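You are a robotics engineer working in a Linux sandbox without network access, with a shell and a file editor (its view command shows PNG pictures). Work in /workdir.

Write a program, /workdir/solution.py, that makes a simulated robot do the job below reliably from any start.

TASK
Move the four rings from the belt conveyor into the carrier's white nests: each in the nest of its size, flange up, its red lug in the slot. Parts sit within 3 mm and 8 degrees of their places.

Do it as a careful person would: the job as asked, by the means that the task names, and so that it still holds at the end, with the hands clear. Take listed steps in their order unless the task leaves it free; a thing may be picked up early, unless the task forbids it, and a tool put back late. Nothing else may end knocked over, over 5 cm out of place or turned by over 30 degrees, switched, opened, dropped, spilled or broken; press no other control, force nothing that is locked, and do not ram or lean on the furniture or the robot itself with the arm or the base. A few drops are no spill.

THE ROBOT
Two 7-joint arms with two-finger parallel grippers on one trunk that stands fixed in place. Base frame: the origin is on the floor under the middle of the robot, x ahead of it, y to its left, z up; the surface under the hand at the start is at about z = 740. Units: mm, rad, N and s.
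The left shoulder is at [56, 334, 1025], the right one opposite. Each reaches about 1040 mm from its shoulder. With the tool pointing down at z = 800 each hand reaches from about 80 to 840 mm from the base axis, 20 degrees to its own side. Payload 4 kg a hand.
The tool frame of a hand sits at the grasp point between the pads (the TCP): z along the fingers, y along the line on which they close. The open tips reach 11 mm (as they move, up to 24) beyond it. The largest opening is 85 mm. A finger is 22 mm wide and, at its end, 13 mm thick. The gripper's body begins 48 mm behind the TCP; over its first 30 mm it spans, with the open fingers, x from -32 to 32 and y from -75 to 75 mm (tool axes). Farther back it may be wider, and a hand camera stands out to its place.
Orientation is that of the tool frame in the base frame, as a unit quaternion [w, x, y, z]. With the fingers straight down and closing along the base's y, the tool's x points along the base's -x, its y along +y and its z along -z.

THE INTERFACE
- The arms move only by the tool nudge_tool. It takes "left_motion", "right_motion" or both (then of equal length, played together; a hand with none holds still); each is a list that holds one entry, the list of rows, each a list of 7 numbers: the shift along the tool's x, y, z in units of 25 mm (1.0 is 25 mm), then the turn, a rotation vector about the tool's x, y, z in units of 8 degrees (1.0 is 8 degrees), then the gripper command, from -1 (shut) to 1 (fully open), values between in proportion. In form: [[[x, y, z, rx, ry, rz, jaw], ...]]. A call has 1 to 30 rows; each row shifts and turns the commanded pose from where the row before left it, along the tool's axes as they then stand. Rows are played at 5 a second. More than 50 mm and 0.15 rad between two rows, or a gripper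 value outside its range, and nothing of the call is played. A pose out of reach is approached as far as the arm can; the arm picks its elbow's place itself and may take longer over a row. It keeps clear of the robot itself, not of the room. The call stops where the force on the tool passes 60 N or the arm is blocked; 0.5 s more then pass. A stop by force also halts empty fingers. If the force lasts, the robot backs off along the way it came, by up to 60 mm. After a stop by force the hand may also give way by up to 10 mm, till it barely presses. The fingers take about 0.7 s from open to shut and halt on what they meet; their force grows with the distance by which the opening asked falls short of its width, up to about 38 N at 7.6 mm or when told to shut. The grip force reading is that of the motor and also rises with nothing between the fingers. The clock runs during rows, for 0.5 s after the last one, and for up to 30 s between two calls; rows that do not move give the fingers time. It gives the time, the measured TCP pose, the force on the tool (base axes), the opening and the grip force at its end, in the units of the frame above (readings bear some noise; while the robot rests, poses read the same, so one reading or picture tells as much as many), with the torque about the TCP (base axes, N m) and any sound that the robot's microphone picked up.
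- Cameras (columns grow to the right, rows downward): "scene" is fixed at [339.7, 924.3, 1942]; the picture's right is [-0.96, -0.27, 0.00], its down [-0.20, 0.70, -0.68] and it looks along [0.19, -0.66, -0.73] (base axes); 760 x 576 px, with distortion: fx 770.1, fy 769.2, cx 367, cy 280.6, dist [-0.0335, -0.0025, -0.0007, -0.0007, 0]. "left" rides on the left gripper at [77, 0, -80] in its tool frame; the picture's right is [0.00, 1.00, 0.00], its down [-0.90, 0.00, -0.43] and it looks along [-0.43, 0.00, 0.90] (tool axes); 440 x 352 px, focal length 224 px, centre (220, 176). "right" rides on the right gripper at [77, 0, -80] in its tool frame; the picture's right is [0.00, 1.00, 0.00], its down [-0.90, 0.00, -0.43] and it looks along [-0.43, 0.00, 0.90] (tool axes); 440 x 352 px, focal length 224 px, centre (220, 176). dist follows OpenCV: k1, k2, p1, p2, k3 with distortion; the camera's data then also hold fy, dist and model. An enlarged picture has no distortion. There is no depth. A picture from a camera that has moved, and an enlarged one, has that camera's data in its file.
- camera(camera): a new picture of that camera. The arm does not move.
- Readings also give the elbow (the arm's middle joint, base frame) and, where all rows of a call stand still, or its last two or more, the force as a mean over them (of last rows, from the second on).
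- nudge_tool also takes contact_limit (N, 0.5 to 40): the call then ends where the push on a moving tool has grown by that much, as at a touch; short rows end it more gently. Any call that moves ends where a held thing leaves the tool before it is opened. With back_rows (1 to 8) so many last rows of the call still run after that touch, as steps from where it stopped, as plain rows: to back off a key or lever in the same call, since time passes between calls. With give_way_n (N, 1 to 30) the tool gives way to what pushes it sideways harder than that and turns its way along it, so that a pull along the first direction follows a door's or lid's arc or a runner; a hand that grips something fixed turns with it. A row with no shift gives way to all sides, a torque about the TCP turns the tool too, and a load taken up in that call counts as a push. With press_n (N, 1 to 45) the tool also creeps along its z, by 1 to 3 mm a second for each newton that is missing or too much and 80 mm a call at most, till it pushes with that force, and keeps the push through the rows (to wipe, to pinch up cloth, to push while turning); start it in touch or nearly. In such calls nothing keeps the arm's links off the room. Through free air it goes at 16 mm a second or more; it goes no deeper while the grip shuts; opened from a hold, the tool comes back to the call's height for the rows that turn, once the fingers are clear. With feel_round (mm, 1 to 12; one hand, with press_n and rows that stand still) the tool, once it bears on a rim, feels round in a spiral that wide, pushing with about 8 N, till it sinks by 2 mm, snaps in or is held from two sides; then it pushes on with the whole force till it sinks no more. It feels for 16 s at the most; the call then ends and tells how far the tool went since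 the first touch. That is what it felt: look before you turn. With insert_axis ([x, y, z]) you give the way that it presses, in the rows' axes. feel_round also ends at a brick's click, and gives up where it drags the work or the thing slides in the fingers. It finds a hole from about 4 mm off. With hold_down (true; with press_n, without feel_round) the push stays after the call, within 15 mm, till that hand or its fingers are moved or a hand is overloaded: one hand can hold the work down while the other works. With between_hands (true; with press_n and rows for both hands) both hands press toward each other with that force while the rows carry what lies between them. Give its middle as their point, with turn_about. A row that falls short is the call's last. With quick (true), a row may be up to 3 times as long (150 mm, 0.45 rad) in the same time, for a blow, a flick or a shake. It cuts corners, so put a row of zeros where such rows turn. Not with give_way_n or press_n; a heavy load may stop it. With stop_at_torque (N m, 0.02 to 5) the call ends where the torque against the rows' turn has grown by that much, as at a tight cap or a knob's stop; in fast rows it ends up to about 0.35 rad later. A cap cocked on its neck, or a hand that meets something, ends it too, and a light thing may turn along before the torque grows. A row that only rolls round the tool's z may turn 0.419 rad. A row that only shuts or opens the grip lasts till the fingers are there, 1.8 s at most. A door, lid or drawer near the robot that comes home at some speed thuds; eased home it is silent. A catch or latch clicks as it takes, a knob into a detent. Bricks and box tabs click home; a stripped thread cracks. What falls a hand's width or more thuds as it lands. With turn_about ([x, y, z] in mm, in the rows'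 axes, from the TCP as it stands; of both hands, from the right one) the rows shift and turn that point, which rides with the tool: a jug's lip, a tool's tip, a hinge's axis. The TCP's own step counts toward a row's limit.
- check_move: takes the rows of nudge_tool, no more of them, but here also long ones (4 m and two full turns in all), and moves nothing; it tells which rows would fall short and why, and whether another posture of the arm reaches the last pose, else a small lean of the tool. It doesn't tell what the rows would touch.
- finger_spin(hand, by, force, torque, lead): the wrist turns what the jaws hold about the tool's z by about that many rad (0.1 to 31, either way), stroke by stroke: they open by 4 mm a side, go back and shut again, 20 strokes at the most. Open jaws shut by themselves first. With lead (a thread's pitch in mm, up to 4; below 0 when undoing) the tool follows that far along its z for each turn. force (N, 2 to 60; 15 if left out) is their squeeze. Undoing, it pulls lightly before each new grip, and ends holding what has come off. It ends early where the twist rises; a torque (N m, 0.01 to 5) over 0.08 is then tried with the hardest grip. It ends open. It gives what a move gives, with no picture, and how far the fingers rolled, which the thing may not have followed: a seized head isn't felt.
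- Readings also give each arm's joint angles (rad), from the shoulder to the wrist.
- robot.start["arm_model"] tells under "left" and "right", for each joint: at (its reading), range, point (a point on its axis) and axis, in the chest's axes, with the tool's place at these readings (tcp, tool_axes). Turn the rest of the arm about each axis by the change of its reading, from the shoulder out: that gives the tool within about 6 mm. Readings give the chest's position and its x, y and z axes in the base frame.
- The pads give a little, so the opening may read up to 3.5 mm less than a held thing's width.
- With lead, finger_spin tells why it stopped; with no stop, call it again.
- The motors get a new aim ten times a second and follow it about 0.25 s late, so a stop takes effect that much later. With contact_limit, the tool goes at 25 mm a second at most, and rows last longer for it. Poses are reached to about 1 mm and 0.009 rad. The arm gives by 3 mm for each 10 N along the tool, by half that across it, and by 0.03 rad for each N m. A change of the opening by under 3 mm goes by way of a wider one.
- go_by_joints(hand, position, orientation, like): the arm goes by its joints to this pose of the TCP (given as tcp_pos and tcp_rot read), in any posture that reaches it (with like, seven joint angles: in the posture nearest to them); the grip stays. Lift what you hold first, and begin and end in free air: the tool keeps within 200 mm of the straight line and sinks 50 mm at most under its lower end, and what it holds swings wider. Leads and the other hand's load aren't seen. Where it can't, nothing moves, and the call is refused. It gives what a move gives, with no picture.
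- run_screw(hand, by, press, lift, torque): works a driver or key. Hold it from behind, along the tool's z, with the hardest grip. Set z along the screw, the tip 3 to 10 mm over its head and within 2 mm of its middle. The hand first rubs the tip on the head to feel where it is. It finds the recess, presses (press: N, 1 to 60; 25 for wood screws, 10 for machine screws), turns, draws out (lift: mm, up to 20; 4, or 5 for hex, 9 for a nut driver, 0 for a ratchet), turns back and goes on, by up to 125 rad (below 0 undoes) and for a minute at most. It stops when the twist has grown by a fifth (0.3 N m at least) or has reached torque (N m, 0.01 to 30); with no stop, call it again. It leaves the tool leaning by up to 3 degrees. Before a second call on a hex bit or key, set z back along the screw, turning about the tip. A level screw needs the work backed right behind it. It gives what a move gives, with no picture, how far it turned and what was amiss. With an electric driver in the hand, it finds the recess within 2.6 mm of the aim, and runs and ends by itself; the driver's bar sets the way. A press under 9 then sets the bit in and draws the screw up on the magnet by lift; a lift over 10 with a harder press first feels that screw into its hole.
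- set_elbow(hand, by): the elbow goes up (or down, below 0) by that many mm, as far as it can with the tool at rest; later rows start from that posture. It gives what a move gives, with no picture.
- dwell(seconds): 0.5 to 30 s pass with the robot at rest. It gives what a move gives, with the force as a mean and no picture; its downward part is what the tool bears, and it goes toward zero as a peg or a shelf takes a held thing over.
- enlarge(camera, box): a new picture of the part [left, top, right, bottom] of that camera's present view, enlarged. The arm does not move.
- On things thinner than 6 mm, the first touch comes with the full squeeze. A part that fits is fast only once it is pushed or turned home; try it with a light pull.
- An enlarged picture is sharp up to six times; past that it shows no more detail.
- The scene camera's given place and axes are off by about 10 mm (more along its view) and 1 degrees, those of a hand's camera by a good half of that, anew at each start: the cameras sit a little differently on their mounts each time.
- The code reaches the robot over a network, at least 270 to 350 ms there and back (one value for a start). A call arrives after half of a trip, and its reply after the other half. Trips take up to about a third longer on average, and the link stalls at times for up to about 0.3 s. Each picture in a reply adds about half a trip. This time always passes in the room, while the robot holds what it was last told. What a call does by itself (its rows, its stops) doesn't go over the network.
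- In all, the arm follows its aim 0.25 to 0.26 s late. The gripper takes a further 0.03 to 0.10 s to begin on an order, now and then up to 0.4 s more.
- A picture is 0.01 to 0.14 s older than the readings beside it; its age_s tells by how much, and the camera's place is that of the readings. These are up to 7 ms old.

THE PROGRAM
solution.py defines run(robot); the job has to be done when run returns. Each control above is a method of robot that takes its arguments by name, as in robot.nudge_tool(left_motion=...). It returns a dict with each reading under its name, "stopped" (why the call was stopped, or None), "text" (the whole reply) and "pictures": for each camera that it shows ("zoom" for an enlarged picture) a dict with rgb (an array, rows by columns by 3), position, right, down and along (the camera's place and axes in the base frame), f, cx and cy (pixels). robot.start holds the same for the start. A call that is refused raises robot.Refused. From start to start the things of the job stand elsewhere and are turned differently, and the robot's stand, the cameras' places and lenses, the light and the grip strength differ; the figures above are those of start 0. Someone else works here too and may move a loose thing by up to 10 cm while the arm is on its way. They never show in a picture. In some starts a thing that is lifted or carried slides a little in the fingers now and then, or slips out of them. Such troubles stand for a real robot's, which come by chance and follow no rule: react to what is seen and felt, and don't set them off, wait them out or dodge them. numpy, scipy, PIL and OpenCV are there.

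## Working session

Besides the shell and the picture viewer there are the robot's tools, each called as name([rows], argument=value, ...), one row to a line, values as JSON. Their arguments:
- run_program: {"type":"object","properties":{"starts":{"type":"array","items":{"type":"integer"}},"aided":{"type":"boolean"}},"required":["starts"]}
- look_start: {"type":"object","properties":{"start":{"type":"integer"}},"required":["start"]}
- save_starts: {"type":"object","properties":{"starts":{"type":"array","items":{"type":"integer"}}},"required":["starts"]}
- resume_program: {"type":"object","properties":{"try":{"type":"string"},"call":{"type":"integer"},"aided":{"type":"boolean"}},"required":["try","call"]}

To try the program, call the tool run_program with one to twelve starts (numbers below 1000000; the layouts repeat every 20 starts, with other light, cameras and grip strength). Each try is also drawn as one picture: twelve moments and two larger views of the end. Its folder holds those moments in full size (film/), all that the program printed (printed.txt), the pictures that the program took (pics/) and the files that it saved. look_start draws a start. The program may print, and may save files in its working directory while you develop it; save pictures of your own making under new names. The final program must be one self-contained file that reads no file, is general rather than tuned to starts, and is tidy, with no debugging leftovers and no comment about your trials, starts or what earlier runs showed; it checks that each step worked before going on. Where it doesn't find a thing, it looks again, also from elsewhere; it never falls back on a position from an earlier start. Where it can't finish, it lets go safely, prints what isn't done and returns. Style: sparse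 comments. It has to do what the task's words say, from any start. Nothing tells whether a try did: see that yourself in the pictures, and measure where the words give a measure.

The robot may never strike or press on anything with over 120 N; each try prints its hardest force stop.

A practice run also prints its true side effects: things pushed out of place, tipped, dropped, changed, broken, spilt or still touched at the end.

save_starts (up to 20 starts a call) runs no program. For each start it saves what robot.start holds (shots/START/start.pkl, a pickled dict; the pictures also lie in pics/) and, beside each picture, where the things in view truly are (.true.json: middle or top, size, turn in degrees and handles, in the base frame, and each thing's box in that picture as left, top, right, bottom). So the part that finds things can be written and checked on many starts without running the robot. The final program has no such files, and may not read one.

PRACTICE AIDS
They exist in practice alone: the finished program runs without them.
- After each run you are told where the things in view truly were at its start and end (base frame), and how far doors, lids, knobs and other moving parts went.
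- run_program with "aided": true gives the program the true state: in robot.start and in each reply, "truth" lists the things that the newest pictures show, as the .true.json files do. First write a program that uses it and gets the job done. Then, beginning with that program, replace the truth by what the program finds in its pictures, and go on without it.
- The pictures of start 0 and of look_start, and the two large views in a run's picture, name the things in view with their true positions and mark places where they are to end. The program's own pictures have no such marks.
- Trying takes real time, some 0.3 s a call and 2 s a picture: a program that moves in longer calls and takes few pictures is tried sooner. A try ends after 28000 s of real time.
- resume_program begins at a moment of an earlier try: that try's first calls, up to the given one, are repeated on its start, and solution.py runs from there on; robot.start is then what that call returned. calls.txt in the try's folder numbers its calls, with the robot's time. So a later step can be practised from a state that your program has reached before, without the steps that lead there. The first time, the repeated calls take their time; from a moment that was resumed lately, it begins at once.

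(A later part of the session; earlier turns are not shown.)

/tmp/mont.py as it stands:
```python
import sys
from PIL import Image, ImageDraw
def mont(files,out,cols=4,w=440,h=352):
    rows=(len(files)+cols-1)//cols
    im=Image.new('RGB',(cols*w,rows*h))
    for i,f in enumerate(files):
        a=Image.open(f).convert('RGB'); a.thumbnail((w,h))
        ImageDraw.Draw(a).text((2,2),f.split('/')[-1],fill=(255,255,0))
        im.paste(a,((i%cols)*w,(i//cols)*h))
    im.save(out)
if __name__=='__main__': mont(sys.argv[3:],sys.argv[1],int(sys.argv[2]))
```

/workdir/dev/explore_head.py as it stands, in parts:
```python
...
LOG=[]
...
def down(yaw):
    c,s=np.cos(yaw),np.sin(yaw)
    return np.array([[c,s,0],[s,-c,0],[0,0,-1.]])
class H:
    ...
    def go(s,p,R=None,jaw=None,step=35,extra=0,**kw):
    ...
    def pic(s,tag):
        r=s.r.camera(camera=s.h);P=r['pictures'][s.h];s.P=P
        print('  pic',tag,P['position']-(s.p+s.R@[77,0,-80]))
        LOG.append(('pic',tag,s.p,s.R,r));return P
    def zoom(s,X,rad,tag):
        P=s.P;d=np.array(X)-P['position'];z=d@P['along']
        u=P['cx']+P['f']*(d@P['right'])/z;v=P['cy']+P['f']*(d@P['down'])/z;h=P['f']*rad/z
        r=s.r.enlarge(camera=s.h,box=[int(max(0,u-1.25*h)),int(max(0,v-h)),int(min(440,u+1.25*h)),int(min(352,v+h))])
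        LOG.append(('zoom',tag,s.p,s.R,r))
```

```bash
cd /workdir; head -9 runs/005_start2/printed.txt; python3 - <<'EOF'
import pickle
L=pickle.load(open('runs/005_start2/log.pkl','rb'))
G=[e for e in L if e[0]=='go']
for g in G[2:4]: print(g[3]['text'][g[3]['text'].index('right_tcp_pos'):]); print(g[3]['text'][:60]);print([k for k in g[3] if 'left' not in k and 'right_' not in k])
EOF
ls runs/005_start2/pics/*.png | tail -n +7 | head -8 > /tmp/l; python3 /tmp/mont.py /tmp/a.png 4 $(cat /tmp/l)
```

```text
go [ 455. -200.  900.] read [-2.  -0.2  0.7] [-0.23  0.    0.11] [0.4, 0.5, 0.5] 85.2 0.0 None 2.3 [1.096, 0.675, 1.222, 1.868, -0.707, 1.121, -2.747]
  pic n0 [-3.9 -0.8  0.7]
go [ 690. -440.  930.] read [ 0.2 -1.2 -2.9] [0.   0.   0.11] [0.3, 0.2, 0.0] 85.2 0.1 None 6.5 [0.148, 1.016, 0.993, 0.853, -0.792, 1.569, -2.606]
  pic e [ 0.3 -0.8 -1.8]
go [ 600. -440.  900.] read [-1.8  1.3 -1.1] [-0.   -0.23  0.11] [-0.1, -0.3, 0.1] 85.2 0.1 None 8.9 [0.319, 0.876, 1.054, 1.374, -0.763, 1.319, -2.382]
  pic e [-2.2 -0.3 -1.5]
go [ 615. -400.  900.] read [ -9.6 -18.2   0.7] [ 0.   0.  37.9] [0.4, -0.5, -0.8] 85.2 0.1 None 12.9 [0.396, 1.449, 2.037, 1.351, -1.546, 2.051, -3.061]
  pic e [-56.6 -33.4   0.7]
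go [ 520. -440.  880.] read [ 38.  -68.5   2. ] [-0.   -0.12 38.17] [0.2, -1.0, 0.1] 85.2 0.1 None 17.2 [0.316, 1.189, 1.607, 1.482, -1.192, 1.641, -1.29]
right_tcp_pos: [598.2, -438.7, 898.9]
right_tcp_rot: [0.002, -0.001, 1.0, 0.0]
right_contact_force: [-0.1, -0.3, 0.1]
right_moment: [-0.02, -0.01, -0.01]
right_width: 85.2
right_gripper_force: 0.1
right_joint angles: [0.319, 0.876, 1.054, 1.374, -0.763, 1.319, -2.382]
right_elbow: [374.3, -237.3, 1288.8]
right joints allow a turn about the tool's z of: [0.873, -6.283]
chest position: [0.2, 0.2, 1025.5]
chest axes: [[1.0, 0.0, 0.0], [0.0, 1.0, 0.0], [0.0, 0.0, 1.0]]
time: 8.9
left_tcp_pos: [449.5, 93.3, 1055.1]
left_tcp_rot: 
['stopped', 'text', 'time', "right joints allow a turn about the tool's z of", 'chest position', 'chest axes', 'truth', 'pictures']
right_tcp_pos: [605.4, -418.2, 900.7]
right_tcp_rot: [0.0, 0.439, 0.898, 0.0]
right_contact_force: [0.4, -0.5, -0.8]
right_moment: [0.0, -0.01, 0.03]
right_width: 85.2
right_gripper_force: 0.1
right_joint angles: [0.396, 1.449, 2.037, 1.351, -1.546, 2.051, -3.061]
right_elbow: [453.9, -180.4, 1071.6]
right hand out of reach, approached as far as the arm can: row 8 (row 8: joint 6, 7 at its end (1 is at the shoulder); short by 3.0 mm and 0.052 rad)
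right joints allow a turn about the tool's z of: [0.0, -6.109]
chest position: [0.2, 0.2, 1025.5]
chest axes: [[1.0, 0.0, 0.0], [0.0, 1.0, 0.0], [0.0, 0.0, 1.0]]
time: 12.9
left_tcp_pos: [449.5, 93.1, 1055.3]
left_tcp_rot:
['stopped', 'text', 'time', 'right hand out of reach, approached as far as the arm can', "right joints allow a turn about the tool's z of", 'chest position', 'chest axes', 'truth', 'pictures']
```

View /tmp/a.png

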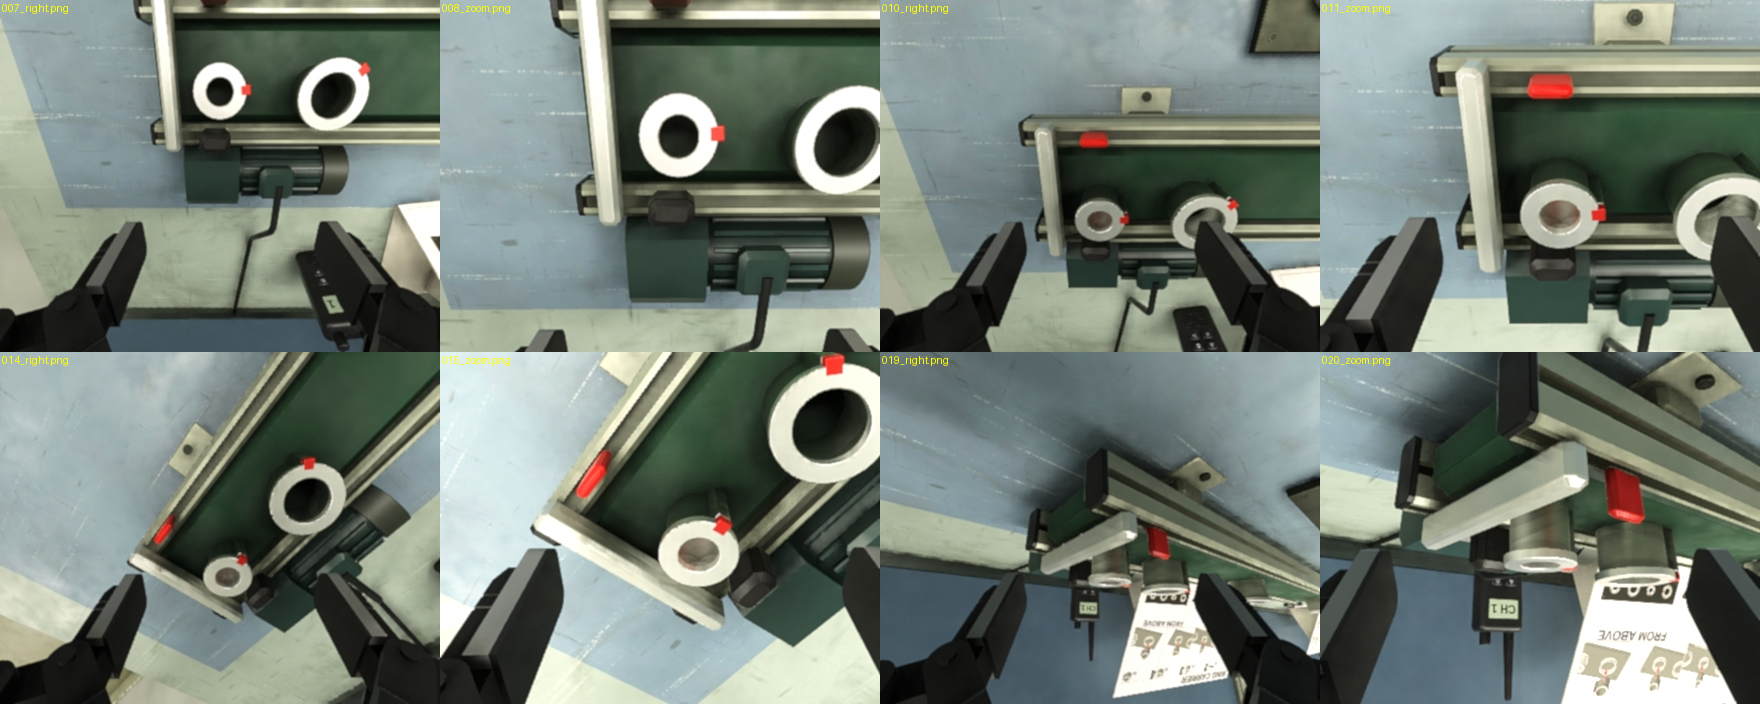

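```bash
cd /workdir; cp dev/explore_head.py solution.py; cat >> solution.py <<'EOF'
def run(robot):
    LOG.append(('start',robot.start))
    h=H(robot,'right')
    try:
        h.go([455,-50,900],down(np.pi));h.pic('n0')
        h.zoom([455,-50,763],45,'largest');h.zoom([455,-150,763],45,'small')
        for x,y in ((690,-350),(600,-350),(640,-300)):
            h.go([x,y,900],down(np.pi));h.pic('e');h.zoom([615,-350,820],75,'end')
        h.go([690,2,900],down(np.pi));h.pic('r');h.zoom([613,2,834],45,'largest')
        h.go([620,103,900],down(np.pi));h.pic('r');h.zoom([620,103,834],45,'large')
        h.go([600,-50,900],down(np.pi))
        for x,y in ((615,-250),(560,-250),(615,-385),(565,-345),(665,-345),(705,-345)):
            h.go([x,y,875],down(np.pi),jaw=-1,extra=3)
            r=h.go([x,y,815],step=3,contact_limit=4)
            print('TOUCH',x,y,r['right_tcp_pos'],[ (k,r[k]) for k in r if 'left' not in k and 'right' not in k and k not in ('text','truth','pictures','chest axes','chest position')])
            h.p=np.array(r['right_tcp_pos'])
            h.go([x,y,880])
    finally:
        pickle.dump(LOG,open('log.pkl','wb'))
EOF
```

```text
(no output)
```

run_program(starts=[4])

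```text
start 4: the program ran to its end; ended at 62 s after 38 calls; force stops 0; side effects: none; picture: runs/006_start4/film.png
truly, at the start (base frame, mm): smallest lugged ring middle [604.0, -167.0, 817.0], turned 145.0 degrees; small lugged ring middle [624.0, 288.0, 817.0], turned 52.0 degrees; large lugged ring middle [620.0, 103.0, 817.0], turned -150.0 degrees; largest lugged ring middle [613.0, 2.0, 817.0], turned 93.0 degrees; nest carrier middle [455.0, 0.0, 751.0], turned -90.0 degrees; leaflet middle [831.0, 125.0, 873.0], turned -100.0 degrees
truly, at the end (base frame, mm): smallest lugged ring middle [604.0, -167.0, 817.0], turned 145.0 degrees; small lugged ring middle [624.0, 288.0, 817.0], turned 52.0 degrees; large lugged ring middle [620.0, 103.0, 817.0], turned -150.0 degrees; largest lugged ring middle [613.0, 2.0, 817.0], turned 93.0 degrees; two-way radio middle [880.0, -200.0, 832.0], turned -80.0 degrees; nest carrier middle [455.0, 0.0, 751.0], turned -90.0 degrees; leaflet middle [831.0, 125.0, 873.0], turned -100.0 degrees
-1.6] [-0.11  0.11  0.11] [0.0, -0.2, 0.4] 0.1 28.3 None 45.5 [-0.482, 0.778, -0.798, 1.536, 0.606, 1.089, 2.681]
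go [ 565. -345.  815.] read [-0.7  0.9 33.6] [-0.11  0.11  0.11] [0.2, -0.2, 0.1] 0.1 28.4 stopped in row 11 (right hand): the force on the tool changed by as much as was asked; the commanded pose now lies on the row's line, as far along as the tool got 48.5 [-0.473, 0.813, -0.773, 1.562, 0.635, 1.033, 2.662]
TOUCH 565 -345 [564.3, -344.1, 848.6] [('stopped', "stopped in row 11 (right hand): the force on the tool changed by as much as was asked; the commanded pose now lies on the row's line, as far along as the tool got"), ('time', 48.5)]
go [ 565. -345.  880.] read [-1.9 -0.4 -0.6] [-0.11  0.    0.11] [0.0, 1.0, -0.5] 0.1 28.2 None 49.6 [-0.489, 0.771, -0.803, 1.531, 0.6, 1.1, 2.69]
go [ 665. -345.  875.] read [-1.2  2.5  2.2] [-0.11  0.11  0.11] [-0.1, 0.1, -0.5] 0.1 28.3 None 51.6 [-0.34, 0.962, -0.754, 1.1, 0.625, 1.299, 2.796]
go [ 665. -345.  815.] read [-2.2 -0.4 39. ] [-0.11  0.11  0.11] [-1.2, -0.3, 0.0] 0.1 28.8 stopped in row 9 (right hand): the force on the tool changed by as much as was asked; the commanded pose now lies on the row's line, as far along as the tool got 54.2 [-0.344, 0.986, -0.742, 1.124, 0.637, 1.251, 2.787]
TOUCH 665 -345 [662.8, -345.4, 854.0] [('stopped', "stopped in row 9 (right hand): the force on the tool changed by as much as was asked; the commanded pose now lies on the row's line, as far along as the tool got"), ('time', 54.2)]
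go [ 665. -345.  880.] read [ 0.8 -0.1 -0.2] [-0.11  0.11  0.11] [-0.3, -0.2, 0.3] 0.1 27.6 None 55.2 [-0.337, 0.965, -0.75, 1.08, 0.621, 1.309, 2.806]
go [ 705. -345.  875.] read [ 0.4 -0.1 -2.2] [-0.11  0.23  0.11] [0.0, 0.4, -1.4] 0.1 28.8 None 57.0 [-0.271, 1.058, -0.73, 0.869, 0.632, 1.395, 2.869]
go [ 705. -345.  815.] read [ 2.  -1.6 18.1] [-0.11  0.11  0.11] [-0.1, -0.3, 0.6] 0.1 27.9 stopped in row 16 (right hand): the force on the tool changed by as much as was asked; the commanded pose now lies on the row's line, as far along as the tool got 61.1 [-0.276, 1.1, -0.712, 0.915, 0.648, 1.314, 2.854]
TOUCH 705 -345 [707.0, -346.6, 833.1] [('stopped', "stopped in row 16 (right hand): the force on the tool changed by as much as was asked; the commanded pose now lies on the row's line, as far along as the tool got"), ('time', 61.1)]
go [ 705. -345.  880.] read [1.4 1.8 2. ] [-0.11  0.11  0.11] [0.4, 1.2, -0.8] 0.1 28.4 None 62.3 [-0.262, 1.047, -0.724, 0.852, 0.621, 1.412, 2.873]
```

```bash
cd /workdir; grep TOUCH runs/006_start4/printed.txt | cut -c1-70; cd dev; cat > rect.py <<'EOF'
import pickle, numpy as np, cv2
from PIL import Image
from scipy.spatial.transform import Rotation as Rot
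L=pickle.load(open('../runs/006_start4/log.pkl','rb'))
Z=[(e[3],e[4]['pictures']['zoom']) for e in L if e[0]=='zoom']
def proj(P,X,d):
    Rc=np.array([P['right'],P['down'],P['along']]).T@Rot.from_rotvec(d[3:]).as_matrix()
    Y=(X-P['position']-d[:3])@Rc
    return np.c_[P['cx']-.5+P['f']*Y[:,0]/Y[:,2],P['cy']-.5+P['f']*Y[:,1]/Y[:,2]]
ims=[]
for i,c,z in ((2,(615,-350),826),(3,(615,-350),826),(4,(615,-350),826),(5,(613,2),834),(6,(620,103),834)):
    R,P=Z[i];d=np.r_[R@[5.3,0,-6],np.radians([-.6,.2,.25])]
    s=3.5;n=280
    gx,gy=np.meshgrid(np.arange(-n,n)/s,np.arange(-n,n)/s,indexing='ij')
    uv=proj(P,np.c_[gx.ravel()+c[0],gy.ravel()+c[1],np.full(gx.size,z)],d).astype(np.float32).reshape(2*n,2*n,2)
    im=cv2.remap(P['rgb'],uv[...,0],uv[...,1],cv2.INTER_CUBIC)
    if i>4:
        p=im[n-120:n+120,n-120:n+120].mean(2); 
        m=(p>0.8*np.percentile(p,90)).astype(np.uint8); cs,_=cv2.findContours(m,cv2.RETR_CCOMP,cv2.CHAIN_APPROX_NONE)
        print([np.round(np.array(cv2.fitEllipse(c)[1])/s,1) for c in cs if len(c)>100]); continue
    for k in range(-70,80,10):
        q=int(n+k*s); im[q,::4]=(255,255,0); im[::4,q]=(255,255,0)
        cv2.putText(im,str(k),(0,q),0,.4,(255,0,255));cv2.putText(im,str(k),(q,12),0,.4,(255,0,255))
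    ims.append(im)
Image.fromarray(np.hstack(ims)).save('/tmp/a.png')
EOF
python3 rect.py
```

```text
TOUCH 615 -250 [614.8, -250.6, 823.9] [('stopped', "stopped in row 19 
TOUCH 560 -250 [558.4, -250.8, 826.9] [('stopped', "stopped in row 18 
TOUCH 615 -385 [616.6, -384.5, 845.6] [('stopped', "stopped in row 12 
TOUCH 565 -345 [564.3, -344.1, 848.6] [('stopped', "stopped in row 11 
TOUCH 665 -345 [662.8, -345.4, 854.0] [('stopped', "stopped in row 9 (
TOUCH 705 -345 [707.0, -346.6, 833.1] [('stopped', "stopped in row 16 
[array([53.2, 55.1]), array([38.9, 39.4]), array([ 2.4, 65. ])]
[array([  2.3, 100.9]), array([ 2. , 17.4]), array([1. , 9.6]), array([ 4.4, 41.9]), array([49. , 49.9]), array([31.3, 32.8])]
```

View /tmp/a.png

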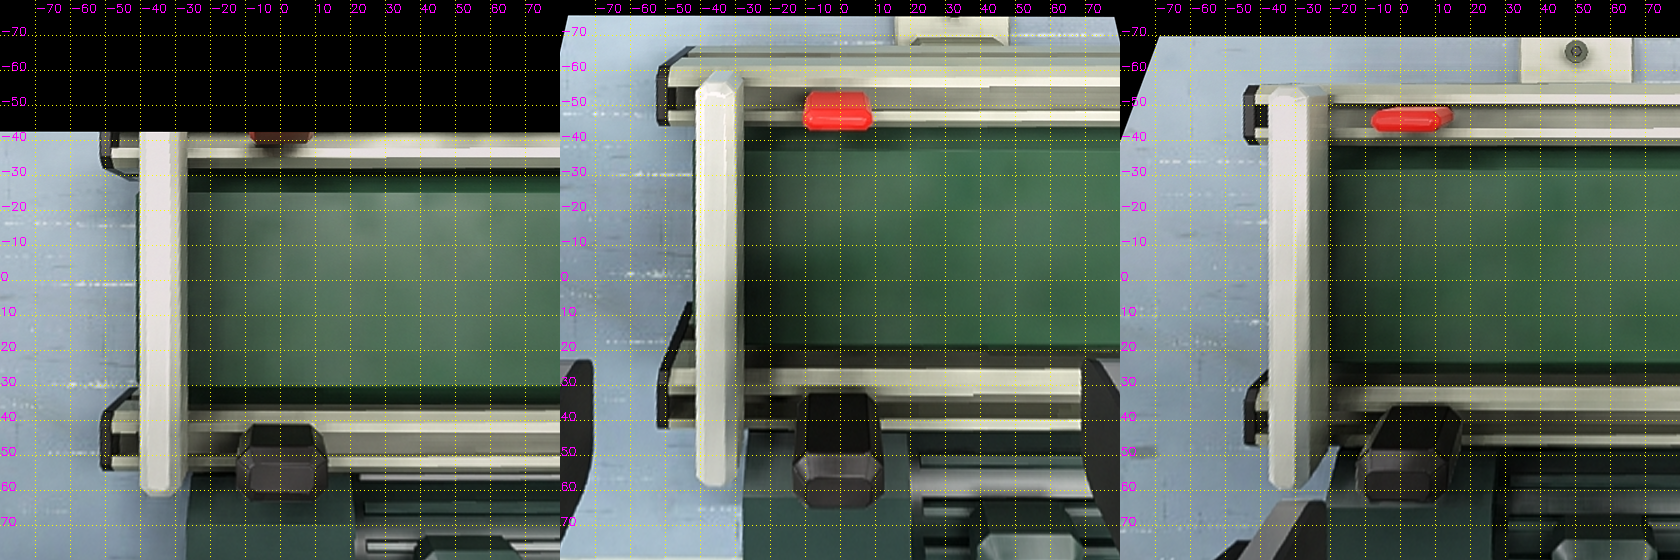

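```bash
cd /workdir/dev; cat > p1_vision.py <<'EOF'
"""Load the four lugged rings from the belt conveyor into the carrier's nests.

Parts are found by fitting edge models to the hand cameras' pictures. Poses are 4 x 4 matrices
in the base frame (mm). A ring's or a nest's frame has its origin in the middle of the top face,
z up and x toward the lug or the slot. Sizes are numbered 0 (smallest) to 3.
"""
import itertools
from collections import namedtuple

import cv2
import numpy as np
from scipy.ndimage import map_coordinates, maximum_filter
from scipy.optimize import least_squares
from scipy.spatial.transform import Rotation

NAMES = ("smallest", "small", "large", "largest")
TABLE = 740.0
BELT = TABLE + 60.0
PLATE = TABLE + 12.0
NEST_HEIGHT = 10.5
NEST_TOP = PLATE + NEST_HEIGHT
RING_HEIGHT = 34.0
FLANGE = 4.0
DEG = np.pi / 180

Fit = namedtuple("Fit", "pose quality points pixels normals")


# ---------------------------------------------------------------- poses

def shift(x=0.0, y=0.0, z=0.0):
    pose = np.eye(4)
    pose[:3, 3] = x, y, z
    return pose


def turn(x=0.0, y=0.0, z=0.0):
    pose = np.eye(4)
    pose[:3, :3] = Rotation.from_rotvec([x, y, z]).as_matrix()
    return pose


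def step_pose(step):
    return shift(*step[:3]) @ turn(*step[3:])


def step_between(a, b):
    change = inv(a) @ b
    return np.r_[change[:3, 3], Rotation.from_matrix(change[:3, :3]).as_rotvec()]


def inv(pose):
    return np.linalg.inv(pose)


def apply(pose, points):
    return np.asarray(points) @ pose[:3, :3].T + pose[:3, 3]


def upright(x, y, z, yaw):
    return shift(x, y, z) @ turn(z=yaw)


def yaw_of(pose):
    return np.arctan2(pose[1, 0], pose[0, 0])


def tilt_of(pose):
    return np.arccos(np.clip(pose[2, 2], -1, 1))


def wrap(angle):
    return (angle + np.pi) % (2 * np.pi) - np.pi


def apart(a, b):
    return np.linalg.norm(a[:2, 3] - b[:2, 3])


def corners(xs, ys, zs):
    return np.array(list(itertools.product(xs, ys, zs)), float)


DOWN = turn(x=np.pi)
MOUNT = shift(77, 0, -80) @ turn(y=-25.5 * DEG) @ turn(z=np.pi / 2)


def tip_reach(width):
    """How far the finger tips stand beyond the TCP at this opening."""
    return 57.15 * np.sqrt(1 - (width / 114.3 - 0.11) ** 2) - 33.2


# ---------------------------------------------------------------- edge models

class Shape:
    def __init__(self):
        self.points, self.tangents = np.zeros((0, 3)), np.zeros((0, 3))

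    def add(self, points, tangents):
        self.points = np.vstack([self.points, points])
        self.tangents = np.vstack([self.tangents, tangents])

    def add_circle(self, radius, z, gap, count=48):
        edge = np.arcsin(gap / radius)
        a = np.linspace(edge, 2 * np.pi - edge, count)
        self.add(np.c_[radius * np.cos(a), radius * np.sin(a), np.full(count, z)],
                 np.c_[-np.sin(a), np.cos(a), np.zeros(count)])

    def add_line(self, a, b, count=5):
        a, b = np.array(a, float), np.array(b, float)
        self.add(a + np.outer(np.linspace(0.2, 0.8, count), b - a),
                 np.tile((b - a) / np.linalg.norm(b - a), (count, 1)))

    def outline(self, eye):
        return self.points, self.tangents

    def edges(self, eye):
        """The edge points that the shape itself doesn't hide from eye, with their tangents."""
        points, tangents = self.outline(eye)
        rays = eye - points
        rays /= np.linalg.norm(rays, axis=1)[:, None]
        along = np.r_[0.4, 0.8, 1.3, 2:66:1.5]
        seen = ~self.inside(points[:, None] + rays[:, None] * along[:, None]).any(1)
        return points[seen], tangents[seen]


class Nest(Shape):
    def __init__(self, size):
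        super().__init__()
        self.bore, self.radius, self.slot, self.chamfer = 16.5 + 3 * size, 24.6 + 3 * size, 4.0, 1.0
        for radius, z in ((self.radius, 0), (self.bore, -self.chamfer)):
            self.add_circle(radius, z, 6.5)
            self.add_circle(radius, -NEST_HEIGHT, 6.5, 32)
        for y, z in itertools.product((-self.slot, self.slot), (-self.chamfer, -NEST_HEIGHT)):
            self.add_line((self.bore, y, z), (self.radius - 0.5, y, z), 6)

    def inside(self, q):
        x, y, z = np.moveaxis(q, -1, 0)
        r, cut = np.hypot(x, y), np.maximum(0, z + self.chamfer) + 0.15
        wall = (r < self.radius - 0.15) & (r > self.bore + cut) & (z < -0.15)
        return wall & ~((x > 0) & (abs(y) < self.slot + cut))


class Ring(Shape):
    def __init__(self, size):
        super().__init__()
        self.bore, self.body, self.radius = 10.0 + 3 * size, 16.0 + 3 * size, 19.0 + 3 * size
        self.lug, self.lug_half = self.radius + 2.75, 3.45
        self.cap = np.array([self.radius - 0.4, 0, -0.8])
        foot, cap_end = 0.5 - RING_HEIGHT, self.radius - 3.85
        self.add_circle(self.radius - 0.1, -0.2, 5)
        self.add_circle(self.bore + 0.1, 0, 1, 36)
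        self.face = self.points, self.tangents
        self.add_circle(self.radius, -FLANGE, 5, 32)
        self.add_circle(self.body, foot, 5)
        self.add_circle(self.bore, foot, 1, 24)
        for side in (-1, 1):
            self.add_line((self.lug, side * self.lug_half, 0), (self.lug, side * self.lug_half, foot - 4), 10)
            self.add_line((cap_end, side * 3.35, 0.1), (self.lug, side * 3.35, 0.1))
        for x, z in ((self.lug, foot), (cap_end, 0.1)):
            self.add_line((x, -self.lug_half, z), (x, self.lug_half, z), 6)

    def outline(self, eye):
        distance = np.hypot(eye[0], eye[1])
        if distance < self.radius + 10:
            return self.points, self.tangents
        a = np.arctan2(eye[1], eye[0]) + np.repeat([-1, 1], 8) * np.arccos(self.body / distance)
        limbs = np.c_[self.body * np.cos(a), self.body * np.sin(a), np.tile(np.linspace(-31, -8, 8), 2)]
        return np.vstack([self.points, limbs]), np.vstack([self.tangents, np.tile([0, 0, 1], (16, 1))])

    def inside(self, q):
        x, y, z = np.moveaxis(q, -1, 0)
        r = np.hypot(x, y)
        lug = (x > 0) & (x < self.lug - 0.15) & (abs(y) < self.lug_half - 0.2)
        flange = (r < self.radius - 0.25) & (z > 0.15 - FLANGE)
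        solid = (r < self.body - 0.15) | flange | lug
        return solid & (r > self.bore + 0.25) & (z < -0.15) & (z > 0.65 - RING_HEIGHT)


NESTS = [Nest(size) for size in range(4)]
RINGS = [Ring(size) for size in range(4)]


# ---------------------------------------------------------------- pictures

class View:
    """A hand camera's picture with the camera's pose; what the fingers cover is masked."""

    def __init__(self, picture, tool, mount, width):
        self.rgb = np.asarray(picture["rgb"], np.float32)
        self.f, self.centre = picture["f"], np.array([picture["cx"], picture["cy"]]) - 0.5
        self.tool, self.pose = tool, tool @ mount
        self.eye = self.pose[:3, 3]
        self.tensors = {}
        self.mask = np.zeros(self.rgb.shape[:2], np.uint8)
        tip, half = tip_reach(width), width / 2 + 0.5
        for side in (-1, 1):
            self.cover(apply(tool, corners((-12, 12), (side * half, side * (half + 15)), (tip + 1, tip - 40))))
            self.cover(apply(tool, corners((-17, 17), (side * half, side * 75), (tip - 40, -75))))

    def cover(self, points):
        hull = cv2.convexHull(np.round(self.project(points)).astype(np.int32))
        cv2.fillConvexPoly(self.mask, hull, 1)

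    def project(self, points, camera=None):
        local = apply(inv(self.pose if camera is None else camera), points)
        return self.f * local[..., :2] / np.maximum(local[..., 2:], 1.0) + self.centre

    def ray(self, pixel):
        ray = self.pose[:3, :3] @ np.r_[(pixel - self.centre) / self.f, 1]
        return ray / np.linalg.norm(ray)

    def point_at(self, pixel, z):
        ray = self.ray(pixel)
        return self.eye + ray * (z - self.eye[2]) / min(ray[2], -1e-3)

    def scale(self, point):
        """Pixels per mm at this point."""
        return self.f / max((point - self.eye) @ self.pose[:3, 2], 20.0)

    def shows(self, pixels):
        rows, columns = self.mask.shape
        u, v = np.round(pixels[..., 0]).astype(int), np.round(pixels[..., 1]).astype(int)
        within = (u > 1) & (u < columns - 2) & (v > 1) & (v < rows - 2)
        return within & (self.mask[np.clip(v, 0, rows - 1), np.clip(u, 0, columns - 1)] == 0)

    @staticmethod
    def sample(image, pixels):
        return map_coordinates(image, [pixels[..., 1], pixels[..., 0]], order=1, mode="nearest")

    def edge_strength(self, pixels, normals, blur):
        """The colour gradient along the normals, less its part across them."""
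        blur = round(2 * max(blur, 1.0)) / 2
        if blur not in self.tensors:
            smooth = cv2.GaussianBlur(self.rgb, (0, 0), 0.8 * blur)
            gx, gy = (cv2.Sobel(smooth, -1, i, 1 - i) * blur / 8 for i in (1, 0))
            self.tensors[blur] = [(a * b).mean(2) for a, b in ((gx, gx), (gx, gy), (gy, gy))]
        xx, xy, yy = (self.sample(t, pixels) for t in self.tensors[blur])
        along = xx * normals[..., 0] ** 2 + 2 * xy * normals[..., 0] * normals[..., 1] + yy * normals[..., 1] ** 2
        return np.sqrt(np.maximum(along - 3 * (xx + yy - along), 0))

    def trace(self, points, tangents):
        pixels = self.project(points)
        ahead = self.project(points + 0.1 * tangents) - pixels
        ahead /= np.linalg.norm(ahead, axis=-1, keepdims=True) + 1e-9
        return pixels, ahead[..., ::-1] * [-1, 1]

    def red_spots(self):
        """Middle pixel and area of each red patch."""
        red = self.rgb[..., 0]
        mask = (red - self.rgb[..., 1:].max(2)) / (red + 25) > 0.3
        _, _, stats, middles = cv2.connectedComponentsWithStats(mask.astype(np.uint8))
        return [(m, s[4]) for m, s in zip(middles[1:], stats[1:]) if s[4] >= 4]


def match_edges(view, points, tangents, reach):
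    """For each model point the picture's likeliest edge within reach pixels along its normal."""
    pixels, normals = view.trace(points, tangents)
    offsets = np.arange(-np.ceil(reach) - 1, np.ceil(reach) + 1.1, 0.5)
    profile = view.edge_strength(pixels[:, None] + normals[:, None] * offsets[:, None], normals[:, None], 1)
    before, here, after = profile[:, :-2], profile[:, 1:-1], profile[:, 2:]
    peaks = (here >= before) & (here > after) & (here > 2.0)
    merit = peaks * np.sqrt(here) * np.exp(-(offsets[1:-1] / reach) ** 2)
    best = np.arange(len(points)), merit.argmax(1)
    wide = np.pad(profile, ((0, 0), (1, 1)), "edge")
    low, high = wide[:, :-4][best], wide[:, 4:][best]
    bend = np.minimum(low + high - 2 * here[best], -1e-6)
    offset = offsets[1:-1][best[1]] + np.clip(0.5 * (low - high) / bend, -0.5, 0.5)
    shown = view.shows(pixels)
    return pixels + normals * offset[:, None], normals, offset, peaks.any(1) & shown, shown


def fit_shape(view, shape, guess, spread, reach=2.5):
    """Refine a pose on the picture's edges. spread: the guess's uncertainty along and about its axes."""
    pose, scale, firm = guess, view.scale(guess[:3, 3]), 1 / np.asarray(spread, float) ** 2
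    for span in np.array([1, 0.75, 0.5, 0.35, 0.25, 0.25]) * reach * scale:
        span = max(span, 1.3)
        points, tangents = shape.edges(apply(inv(pose), view.eye))
        pixels, normals, _, found, _ = match_edges(view, points, tangents, span)
        if found.sum() < 25:
            return Fit(guess, 0.0, None, None, None)
        points, pixels, normals = points[found], pixels[found], normals[found]
        for _ in range(4):
            relative = inv(view.pose) @ pose
            local = apply(relative, points)
            plane = local[:, :2] / local[:, 2:]
            error = ((view.f * plane + view.centre - pixels) * normals).sum(1)
            pull = (np.c_[normals, -(normals * plane).sum(1)] * view.f / local[:, 2:]) @ relative[:3, :3]
            jacobian = np.c_[pull, np.cross(points, pull)]
            weight = 1 / (1 + (error / (0.4 * span)) ** 2) / max(1, span / 2) ** 2
            normal = jacobian.T @ (jacobian * weight[:, None]) + np.diag(firm)
            gradient = jacobian.T @ (weight * error) + firm * step_between(guess, pose)
            pose = pose @ step_pose(-np.linalg.solve(normal, gradient))
    points, tangents = shape.edges(apply(inv(pose), view.eye))
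    tolerance = max(0.7, 0.4 * scale)
    pixels, normals, offset, found, shown = match_edges(view, points, tangents, 1.5 * tolerance)
    good = found & (abs(offset) < tolerance)
    quality = good.sum() / max(shown.sum(), 0.45 * len(points), 1)
    return Fit(pose, quality, points[good], pixels[good], normals[good])


def best_fit(view, shape, guesses, spread, keep=3):
    """Rank many guesses by the edges under them and refine the best few."""
    guesses = np.asarray(guesses)
    blur = 0.8 * view.scale(guesses[0][:3, 3])

    def support(poses, points, tangents):
        rotations = np.swapaxes(poses[:, :3, :3], 1, 2)
        pixels, normals = view.trace(points @ rotations + poses[:, None, :3, 3], tangents @ rotations)
        strength = view.edge_strength(pixels, normals, blur) * view.shows(pixels)
        return (strength / (strength + 5)).mean(1)

    if len(guesses) > 8 * keep:
        points, tangents = shape.edges(apply(inv(guesses.mean(0)), view.eye)) \
            if np.linalg.det(guesses.mean(0)) > 0.7 else shape.face
        guesses = guesses[np.argsort(-support(guesses, points, tangents))[:8 * keep]]
    merit = [support(g[None], *shape.edges(apply(inv(g), view.eye)))[0] for g in guesses]
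    fits = [fit_shape(view, shape, guesses[i], spread) for i in np.argsort(merit)[::-1][:keep]]
    return max(fits, key=lambda fit: fit.quality)


def spot_nests(view):
    """Empty nests in a wide picture, as {size: Fit}."""
    pitch = 1.5
    grid = np.stack(np.meshgrid(np.arange(150, 900, pitch), np.arange(-650, 650, pitch), [NEST_TOP],
                                indexing="ij"), -1)[:, :, 0]
    pixels, grey = view.project(grid), view.rgb.min(2)
    plan = view.sample(grey, pixels)
    radius = pitch * np.hypot(*np.mgrid[-27:28, -27:28])
    angles = np.arange(0, 360, 3) * DEG
    found = []
    for size, nest in enumerate(NESTS):
        template = ((radius > nest.bore) & (radius < nest.radius)).astype(np.float32)
        score = np.pad(cv2.matchTemplate(plan, template, cv2.TM_CCOEFF_NORMED), 27) * view.shows(pixels)
        for i, j in np.argwhere((score == maximum_filter(score, 21)) & (score > 0.55)):
            rim = grid[i, j] + (nest.bore + 4) * np.c_[np.cos(angles), np.sin(angles), 0 * angles]
            rim = view.project(rim)
            level = view.sample(grey, rim)
            gap = np.where(view.shows(rim), np.roll(level, 1) + level + np.roll(level, -1), np.inf) / 3
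            if np.median(level) < 110 or gap.min() > 0.75 * np.median(level):
                continue
            guess = upright(*grid[i, j], angles[gap.argmin()])
            fit = fit_shape(view, nest, guess, (5, 5, 3, 0.01, 0.01, 0.15))
            middle = view.sample(grey, view.project(fit.pose[None, :3, 3]))[0]
            if fit.quality > 0.6 and abs(fit.pose[2, 3] - NEST_TOP) < 14 and middle < 0.5 * np.median(level):
                found.append((size, fit))
    return distinct(found, lambda fit: fit.quality - abs(fit.pose[2, 3] - NEST_TOP) / 100)


def distinct(found, merit):
    """The best fit for each size, no two of them in one place."""
    chosen = {}
    for size, fit in sorted(found, key=lambda item: -merit(item[1])):
        if size not in chosen and all(apart(fit.pose, other.pose) > 25 for other in chosen.values()):
            chosen[size] = fit
    return chosen


def on_cap(ring, orientations, places):
    """Ring poses, in every orientation, whose red cap lies at each of the places."""
    poses = np.repeat(np.asarray(orientations), len(places), 0)
    poses[:, :3, 3] = np.tile(places, (len(orientations), 1)) - poses[:, :3, :3] @ ring.cap
    return poses


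YAWS = [turn(z=a * DEG) for a in range(0, 360, 4)]


def spot_rings(view, sizes, floor):
    """Rings of these sizes that stand flange up at the height floor, as {size: Fit}."""
    top, found = floor + RING_HEIGHT, []
    for pixel, area in view.red_spots():
        cap = view.point_at(pixel, top - 0.8)
        if not 12 < area / view.scale(cap) ** 2 < 130 or np.linalg.norm(cap - view.eye) > 600:
            continue
        for size in sizes:
            fit = best_fit(view, RINGS[size], on_cap(RINGS[size], YAWS, [cap]), (4, 4, 2, 0.015, 0.015, 0.15), 2)
            if fit.quality > 0.5 and abs(fit.pose[2, 3] - top) < 12:
                found.append((size, fit))
    return distinct(found, lambda fit: fit.quality - abs(fit.pose[2, 3] - top) / 100)


def spot_conveyor(view):
    """The conveyor's frame, from the light barrier's red reflector and the green belt beside it.

    The origin is in the middle of the belt at the light barrier; y runs up the belt.
    """
    green = (view.rgb[..., 1] - np.maximum(view.rgb[..., 0], view.rgb[..., 2])) / (view.rgb[..., 1] + 15)
    green = np.clip(green, 0, 0.2)
    along = np.arange(-15, 200, 5)
    belt, rails = corners((-34, -31, 0, 31, 34), along, [0]), corners((-45, -42, 42, 45), along, [3])
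    best, best_score = None, 0.06
    for pixel, area in view.red_spots():
        place = view.point_at(pixel, BELT + 16)
        if not 60 < area / view.scale(place) ** 2 < 600:
            continue
        for angle in np.arange(360) * DEG:
            frame = upright(place[0], place[1], BELT, angle) @ shift(x=46)
            pixels = [view.project(apply(frame, points)) for points in (belt, rails)]
            shown = [view.shows(p) for p in pixels]
            if min(s.mean() for s in shown) > 0.4:
                inner, outer = (view.sample(green, p[s]).mean() for p, s in zip(pixels, shown))
                if inner - outer > best_score:
                    best, best_score = frame, inner - outer
    return best
EOF
cat > t_start.py <<'EOF'
import pickle, json, time, sys
exec(open('p1_vision.py').read())
np.set_printoptions(precision=2, suppress=True, linewidth=200)
def campose(P):
    T=np.eye(4);T[:3,:3]=Rotation.from_matrix(np.array([P['right'],P['down'],P['along']]).T).as_matrix();T[:3,3]=P['position'];return T
acc=[]
for s in range(20):
    d=pickle.load(open(f'../shots/{s}/start.pkl','rb'))
    T={}
    for c in ('scene','left','right'):
        for t in json.load(open(f'../shots/{s}/pics/000_{c}.true.json'))['things']: T[t['name']]=t
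    c=T['nest carrier']['centre']
    for h in ('left','right'):
        P=d['pictures'][h];t0=time.time()
        tool=campose(P)@inv(MOUNT)
        q=d[h+'_tcp_rot'];rd=np.eye(4);rd[:3,:3]=Rotation.from_quat(np.roll(q,-1)).as_matrix();rd[:3,3]=d[h+'_tcp_pos'];acc.append(step_between(rd,tool))
        v=View(P,tool,MOUNT,85)
        N=spot_nests(v);t1=time.time();R=spot_rings(v,range(4),BELT);t2=time.time();C=spot_conveyor(v)
        o=''
        for k,f in sorted(N.items()):
            e=f.pose[:3,3]-[c[0],c[1]+(50,-150,150,-50)[k],762.5];ey=wrap(yaw_of(f.pose)-(0,90,-90,180)[k]*DEG)/DEG
            o+=f' N{k}:{f.quality:.2f}'+(f'!!{e}{ey:.0f}' if np.hypot(*e[:2])>18 or abs(ey)>8 else '')
        for k,f in sorted(R.items()):
            t=T[NAMES[k]+' lugged ring'];e=f.pose[:3,3]-t['centre']-[0,0,17];ey=wrap(yaw_of(f.pose)-t['yaw']*DEG)/DEG
            o+=f' R{k}:{f.quality:.2f}'+(f'!!{e}{ey:.0f}' if np.hypot(*e[:2])>18 or abs(ey)>8 else '')
        if C is not None: o+=f' C{C[:2,3]-[c[0]+160,c[1]-350]} {yaw_of(C)/DEG:.0f}'
        print(s,h[0],np.array(d[h+'_joint angles'])[[2,4,6]],o)
print(np.mean(acc,0)*[1,1,1,57,57,57],np.std(acc,0)*[1,1,1,57,57,57],t1-t0,t2-t1,time.time()-t2)
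EOF
python3 t_start.py
```

```text
0 l [ 0.05 -0.01 -2.36] 
0 r [-0.76  0.24  2.47]  C[ 6.28 -5.44] -2
1 l [ 1.41 -0.47 -2.36] 
1 r [-0.57  0.32  2.45]  C[3.6  3.66] -1
2 l [-0.39  0.14  2.47] 
2 r [ 1.38 -0.4  -2.52]  C[2.06 2.46] -1
3 l [-0.41  0.13  2.52]  C[-18.15 227.43] -164
3 r [-1.25  0.37  2.4 ]  C[-4.06 -3.47] -1
4 l [-0.74  0.3   2.67] 
4 r [-1.01  0.27  2.49]  C[-2.6   0.38] 0
5 l [-0.39  0.14  2.47]  C[-52.84 361.31] -162
5 r [-1.22  0.58  2.41]  C[6.16 5.12] 0
6 l [-0.61  0.28  2.6 ] 
6 r [-1.34  0.6   2.4 ]  C[-2.72  4.21] 0
7 l [-1.34  0.69  2.43]  C[ 12.91 485.03] -89
7 r [-0.71  0.37  2.48]  C[2.77 3.  ] 0
8 l [-0.69  0.2   2.51]  C[-14.92  23.34] -5
8 r [-0.71  0.23  2.46] 
9 l [-0.63  0.27  2.63] 
9 r [-0.68  0.32  2.55]  C[-0.81  0.12] -1
10 l [ 0.84 -0.39 -2.78] 
10 r [-0.66  0.23  2.45]  C[-5.66  4.42] -2
11 l [-0.38  0.15  2.44] 
11 r [-1.47  0.54  2.53]  C[ 0.72 -6.73] -2
12 l [-0.73  0.27  2.4 ] 
12 r [-1.45  0.64  2.39]  C[1.5  2.61] 0
13 l [-0.89  0.43  2.47]  C[ 22.05 270.99] 8
13 r [-0.67  0.22  2.46]  C[ 3.93 -5.98] -1
14 l [-0.61  0.33  2.47] 
14 r [-1.04  0.49  2.6 ]  C[5.03 1.35] 0
15 l [-0.51  0.27  2.52] 
15 r [-1.1   0.53  2.61]  C[ 2.47 -1.21] 0
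16 l [-0.73  0.28  2.38] 
16 r [-1.39  0.52  2.52]  C[ 6.77 -5.73] 0
17 l [-0.83  0.42  2.78] 
17 r [-0.28  0.11  2.48]  C[-7.07 -4.25] -1
18 l [-0.57  0.27  2.6 ] 
18 r [-1.12  0.48  2.68]  C[10.77 -0.12] -1
19 l [-0.68  0.3   2.65] 
19 r [-0.85  0.2   2.57]  C[2.61 4.71] -1
[ 0.18 -0.11 -0.31 -0.01  0.03  0.  ] [0.81 0.98 0.92 0.06 0.09 0.08] 0.12093353271484375 0.1535634994506836 0.05867123603820801
```

```bash
cd /workdir/dev; cat > dbg.py <<'EOF'
import pickle, json, time, sys
from PIL import Image
np.set_printoptions(precision=2, suppress=True, linewidth=200)
def campose(P):
    T=np.eye(4);T[:3,:3]=Rotation.from_matrix(np.array([P['right'],P['down'],P['along']]).T).as_matrix();T[:3,3]=P['position'];return T
def overlay(v,items,z=2,crop=None):
    im=cv2.resize(v.rgb.astype(np.uint8),None,fx=z,fy=z,interpolation=cv2.INTER_CUBIC)
    m=cv2.resize(v.mask,None,fx=z,fy=z,interpolation=cv2.INTER_NEAREST)
    cs,_=cv2.findContours(m,cv2.RETR_LIST,cv2.CHAIN_APPROX_NONE);cv2.drawContours(im,cs,-1,(0,255,255),1)
    for shape,pose in items:
        X,_=shape.edges(apply(inv(pose),v.eye))
        for a in v.project(apply(pose,X)): cv2.circle(im,tuple(int(round((b+.5)*z-.5)) for b in a),1,(255,0,255),-1)
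    return im
EOF
cat > t1.py <<'EOF'
exec(open('p1_vision.py').read());exec(open('dbg.py').read())
d=pickle.load(open('../shots/4/start.pkl','rb'));P=d['pictures']['right']
v=View(P,campose(P)@inv(MOUNT),MOUNT,85)
for k,y,a in ((3,-50,180),(1,-150,90)):
    f=fit_shape(v,NESTS[k],upright(455,y,NEST_TOP,a*DEG),(5,5,3,.01,.01,.15));print(f.quality,f.pose[:3,3],yaw_of(f.pose)/DEG)
    X,T=NESTS[k].edges(apply(inv(f.pose),v.eye)); print(len(X))
EOF
python3 t1.py
```

```text
0.0 [455.  -50.  762.5] 180.0
147
0.0 [ 455.  -150.   762.5] 89.99999999999999
145
```

```bash
cd /workdir/dev; cat >> t1.py <<'EOF'
print(v.mask.mean(), v.project(np.array([[455,-50,762.5]])))
X,T=NESTS[3].edges(apply(inv(upright(455,-50,NEST_TOP,np.pi)),v.eye))
EOF
python3 t1.py; grep -n "match_edges(view, points" p1_vision.py
```

```text
0.0 [455.  -50.  762.5] 180.0
147
0.0 [ 455.  -150.   762.5] 89.99999999999999
145
0.16021435950413224 [[296.29 136.77]]
256:def match_edges(view, points, tangents, reach):
279:        pixels, normals, _, found, _ = match_edges(view, points, tangents, span)
296:    pixels, normals, offset, found, shown = match_edges(view, points, tangents, 1.5 * tolerance)
```

```bash
cd /workdir/dev; python3 - <<'EOF'
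s=open('p1_vision.py').read()
s=s.replace("def match_edges(view, points, tangents, reach):","def match_edges(view, pose, points, tangents, reach):")
s=s.replace("    pixels, normals = view.trace(points, tangents)\n    offsets","    pixels, normals = view.trace(apply(pose, points), tangents @ pose[:3, :3].T)\n    offsets")
s=s.replace("match_edges(view, points, tangents, span)","match_edges(view, pose, points, tangents, span)").replace("match_edges(view, points, tangents, 1.5","match_edges(view, pose, points, tangents, 1.5")
open('p1_vision.py','w').write(s)
EOF
sed -i 's/np.array(d\[h+._joint angles.\])\[\[2,4,6\]\],//' t_start.py; python3 t_start.py
```

```text
0 l 
0 r  N0:0.77 N1:0.75 N2:0.84 N3:0.71 R0:0.62 R1:0.79!![ -2.92 -91.15   1.92]153 C[ 6.28 -5.44] -2
1 l  N0:0.92 N2:0.82 R0:0.62 R1:0.74 R3:0.58
1 r  N0:0.80 N1:0.84 R0:0.54 R2:0.53 C[3.6  3.66] -1
2 l  N1:0.68 N2:0.75 R1:0.63
2 r  N1:0.64 R0:0.51 R2:0.54!![1.73 3.97 0.88]-9 C[2.06 2.46] -1
3 l  N0:0.69 N1:0.77 N2:0.73 N3:0.67 R1:0.60 C[-18.15 227.43] -164
3 r  N0:0.79 N1:0.82 N2:0.87 N3:0.78 R0:0.68 R2:0.55!![-3.47  0.21  0.11]-9 R3:0.58 C[-4.06 -3.47] -1
4 l  N0:0.91 N2:0.82 R1:0.59 R3:0.51
4 r  N0:0.77 N1:0.82 N2:0.81 N3:0.73 R0:0.61 R2:0.54 C[-2.6   0.38] 0
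5 l  N0:0.72 N1:0.77 N2:0.78 N3:0.63 R1:0.56!![ 2.51 -8.23  0.83]9 R3:0.52 C[-52.84 361.31] -162
5 r  N0:0.81 N1:0.74 N3:0.65 R0:0.60 C[6.16 5.12] 0
6 l  N0:0.69 N1:0.87 N2:0.90 N3:0.71 R1:0.57 R2:0.62!![ -6.3  337.71   0.04]178
6 r  R0:0.60 R2:0.53 C[-2.72  4.21] 0
7 l  N0:0.92 N2:0.78 R1:0.60 C[ 12.91 485.03] -89
7 r  N0:0.73 N1:0.92 N2:0.88 N3:0.88 R0:0.55 R2:0.57 C[2.77 3.  ] 0
8 l  N0:0.75 N1:0.86 N2:0.76 N3:0.82 R1:0.54 R3:0.60!![-9.96  8.67 -0.97]8 C[-14.92  23.34] -5
8 r  N0:0.81 N1:0.75 N2:0.87 N3:0.79 R0:0.51
9 l  N0:0.77 N2:0.93 N3:0.87 R1:0.71 R2:0.71 R3:0.75
9 r  N0:0.78 N1:0.90 N3:0.78 R0:0.57 R2:0.52 R3:0.59 C[-0.81  0.12] -1
10 l  N0:0.94 N2:0.89 R3:0.56
10 r  N1:0.61 N3:0.60 R0:0.52 R1:0.50 R2:0.54 C[-5.66  4.42] -2
11 l  N0:0.79 N1:0.78 N2:0.72 N3:0.71
11 r  N0:0.74 N2:0.81 N3:0.64 C[ 0.72 -6.73] -2
12 l  N0:0.73 N1:0.81 N2:0.86 N3:0.86 R1:0.60 R2:0.60
12 r  N0:0.86 N1:0.88 N2:0.93 N3:0.79 R0:0.60 R2:0.61 R3:0.55 C[1.5  2.61] 0
13 l  N0:0.79 N2:0.89 N3:0.91 R1:0.75 R2:0.69 R3:0.67 C[ 22.05 270.99] 8
13 r  N0:0.76 N1:0.95 N2:0.87 N3:0.82 R0:0.69 R1:0.69 R2:0.70 R3:0.66 C[ 3.93 -5.98] -1
14 l  N0:0.78 N2:0.98 N3:0.85 R1:0.71 R3:0.65
14 r  N0:0.74 N1:0.79 R0:0.55 R2:0.58 C[5.03 1.35] 0
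15 l  N0:0.63 N2:0.82
15 r  N1:0.84 N3:0.82 R0:0.71 R2:0.75 R3:0.72 C[ 2.47 -1.21] 0
16 l  N0:0.75 N1:0.89 N2:0.79 N3:0.85 R0:0.52 R1:0.56
16 r  N0:0.72 N1:0.66 N2:0.81 R0:0.58 C[ 6.77 -5.73] 0
17 l  N0:0.94 N2:0.90 R1:0.57 R3:0.52
17 r  N0:0.62 N1:0.70 N3:0.81 R2:0.55!![ -3.36 145.55   0.89]-1 C[-7.07 -4.25] -1
18 l  N0:0.84 N2:0.83 R1:0.68 R2:0.67 R3:0.65
18 r  N1:0.80 N3:0.88 R0:0.71 R2:0.67 C[10.77 -0.12] -1
19 l  N0:0.82 N2:0.90 N3:0.94 R1:0.60 R3:0.60
19 r  N0:0.90 N1:0.86 N2:0.82 N3:0.73 R0:0.66!![ 1.09  2.53 -0.7 ]14 R2:0.58 R3:0.54 C[2.61 4.71] -1
[ 0.18 -0.11 -0.31 -0.01  0.03  0.  ] [0.81 0.98 0.92 0.06 0.09 0.08] 0.3725132942199707 0.6995663642883301 0.09697103500366211
```

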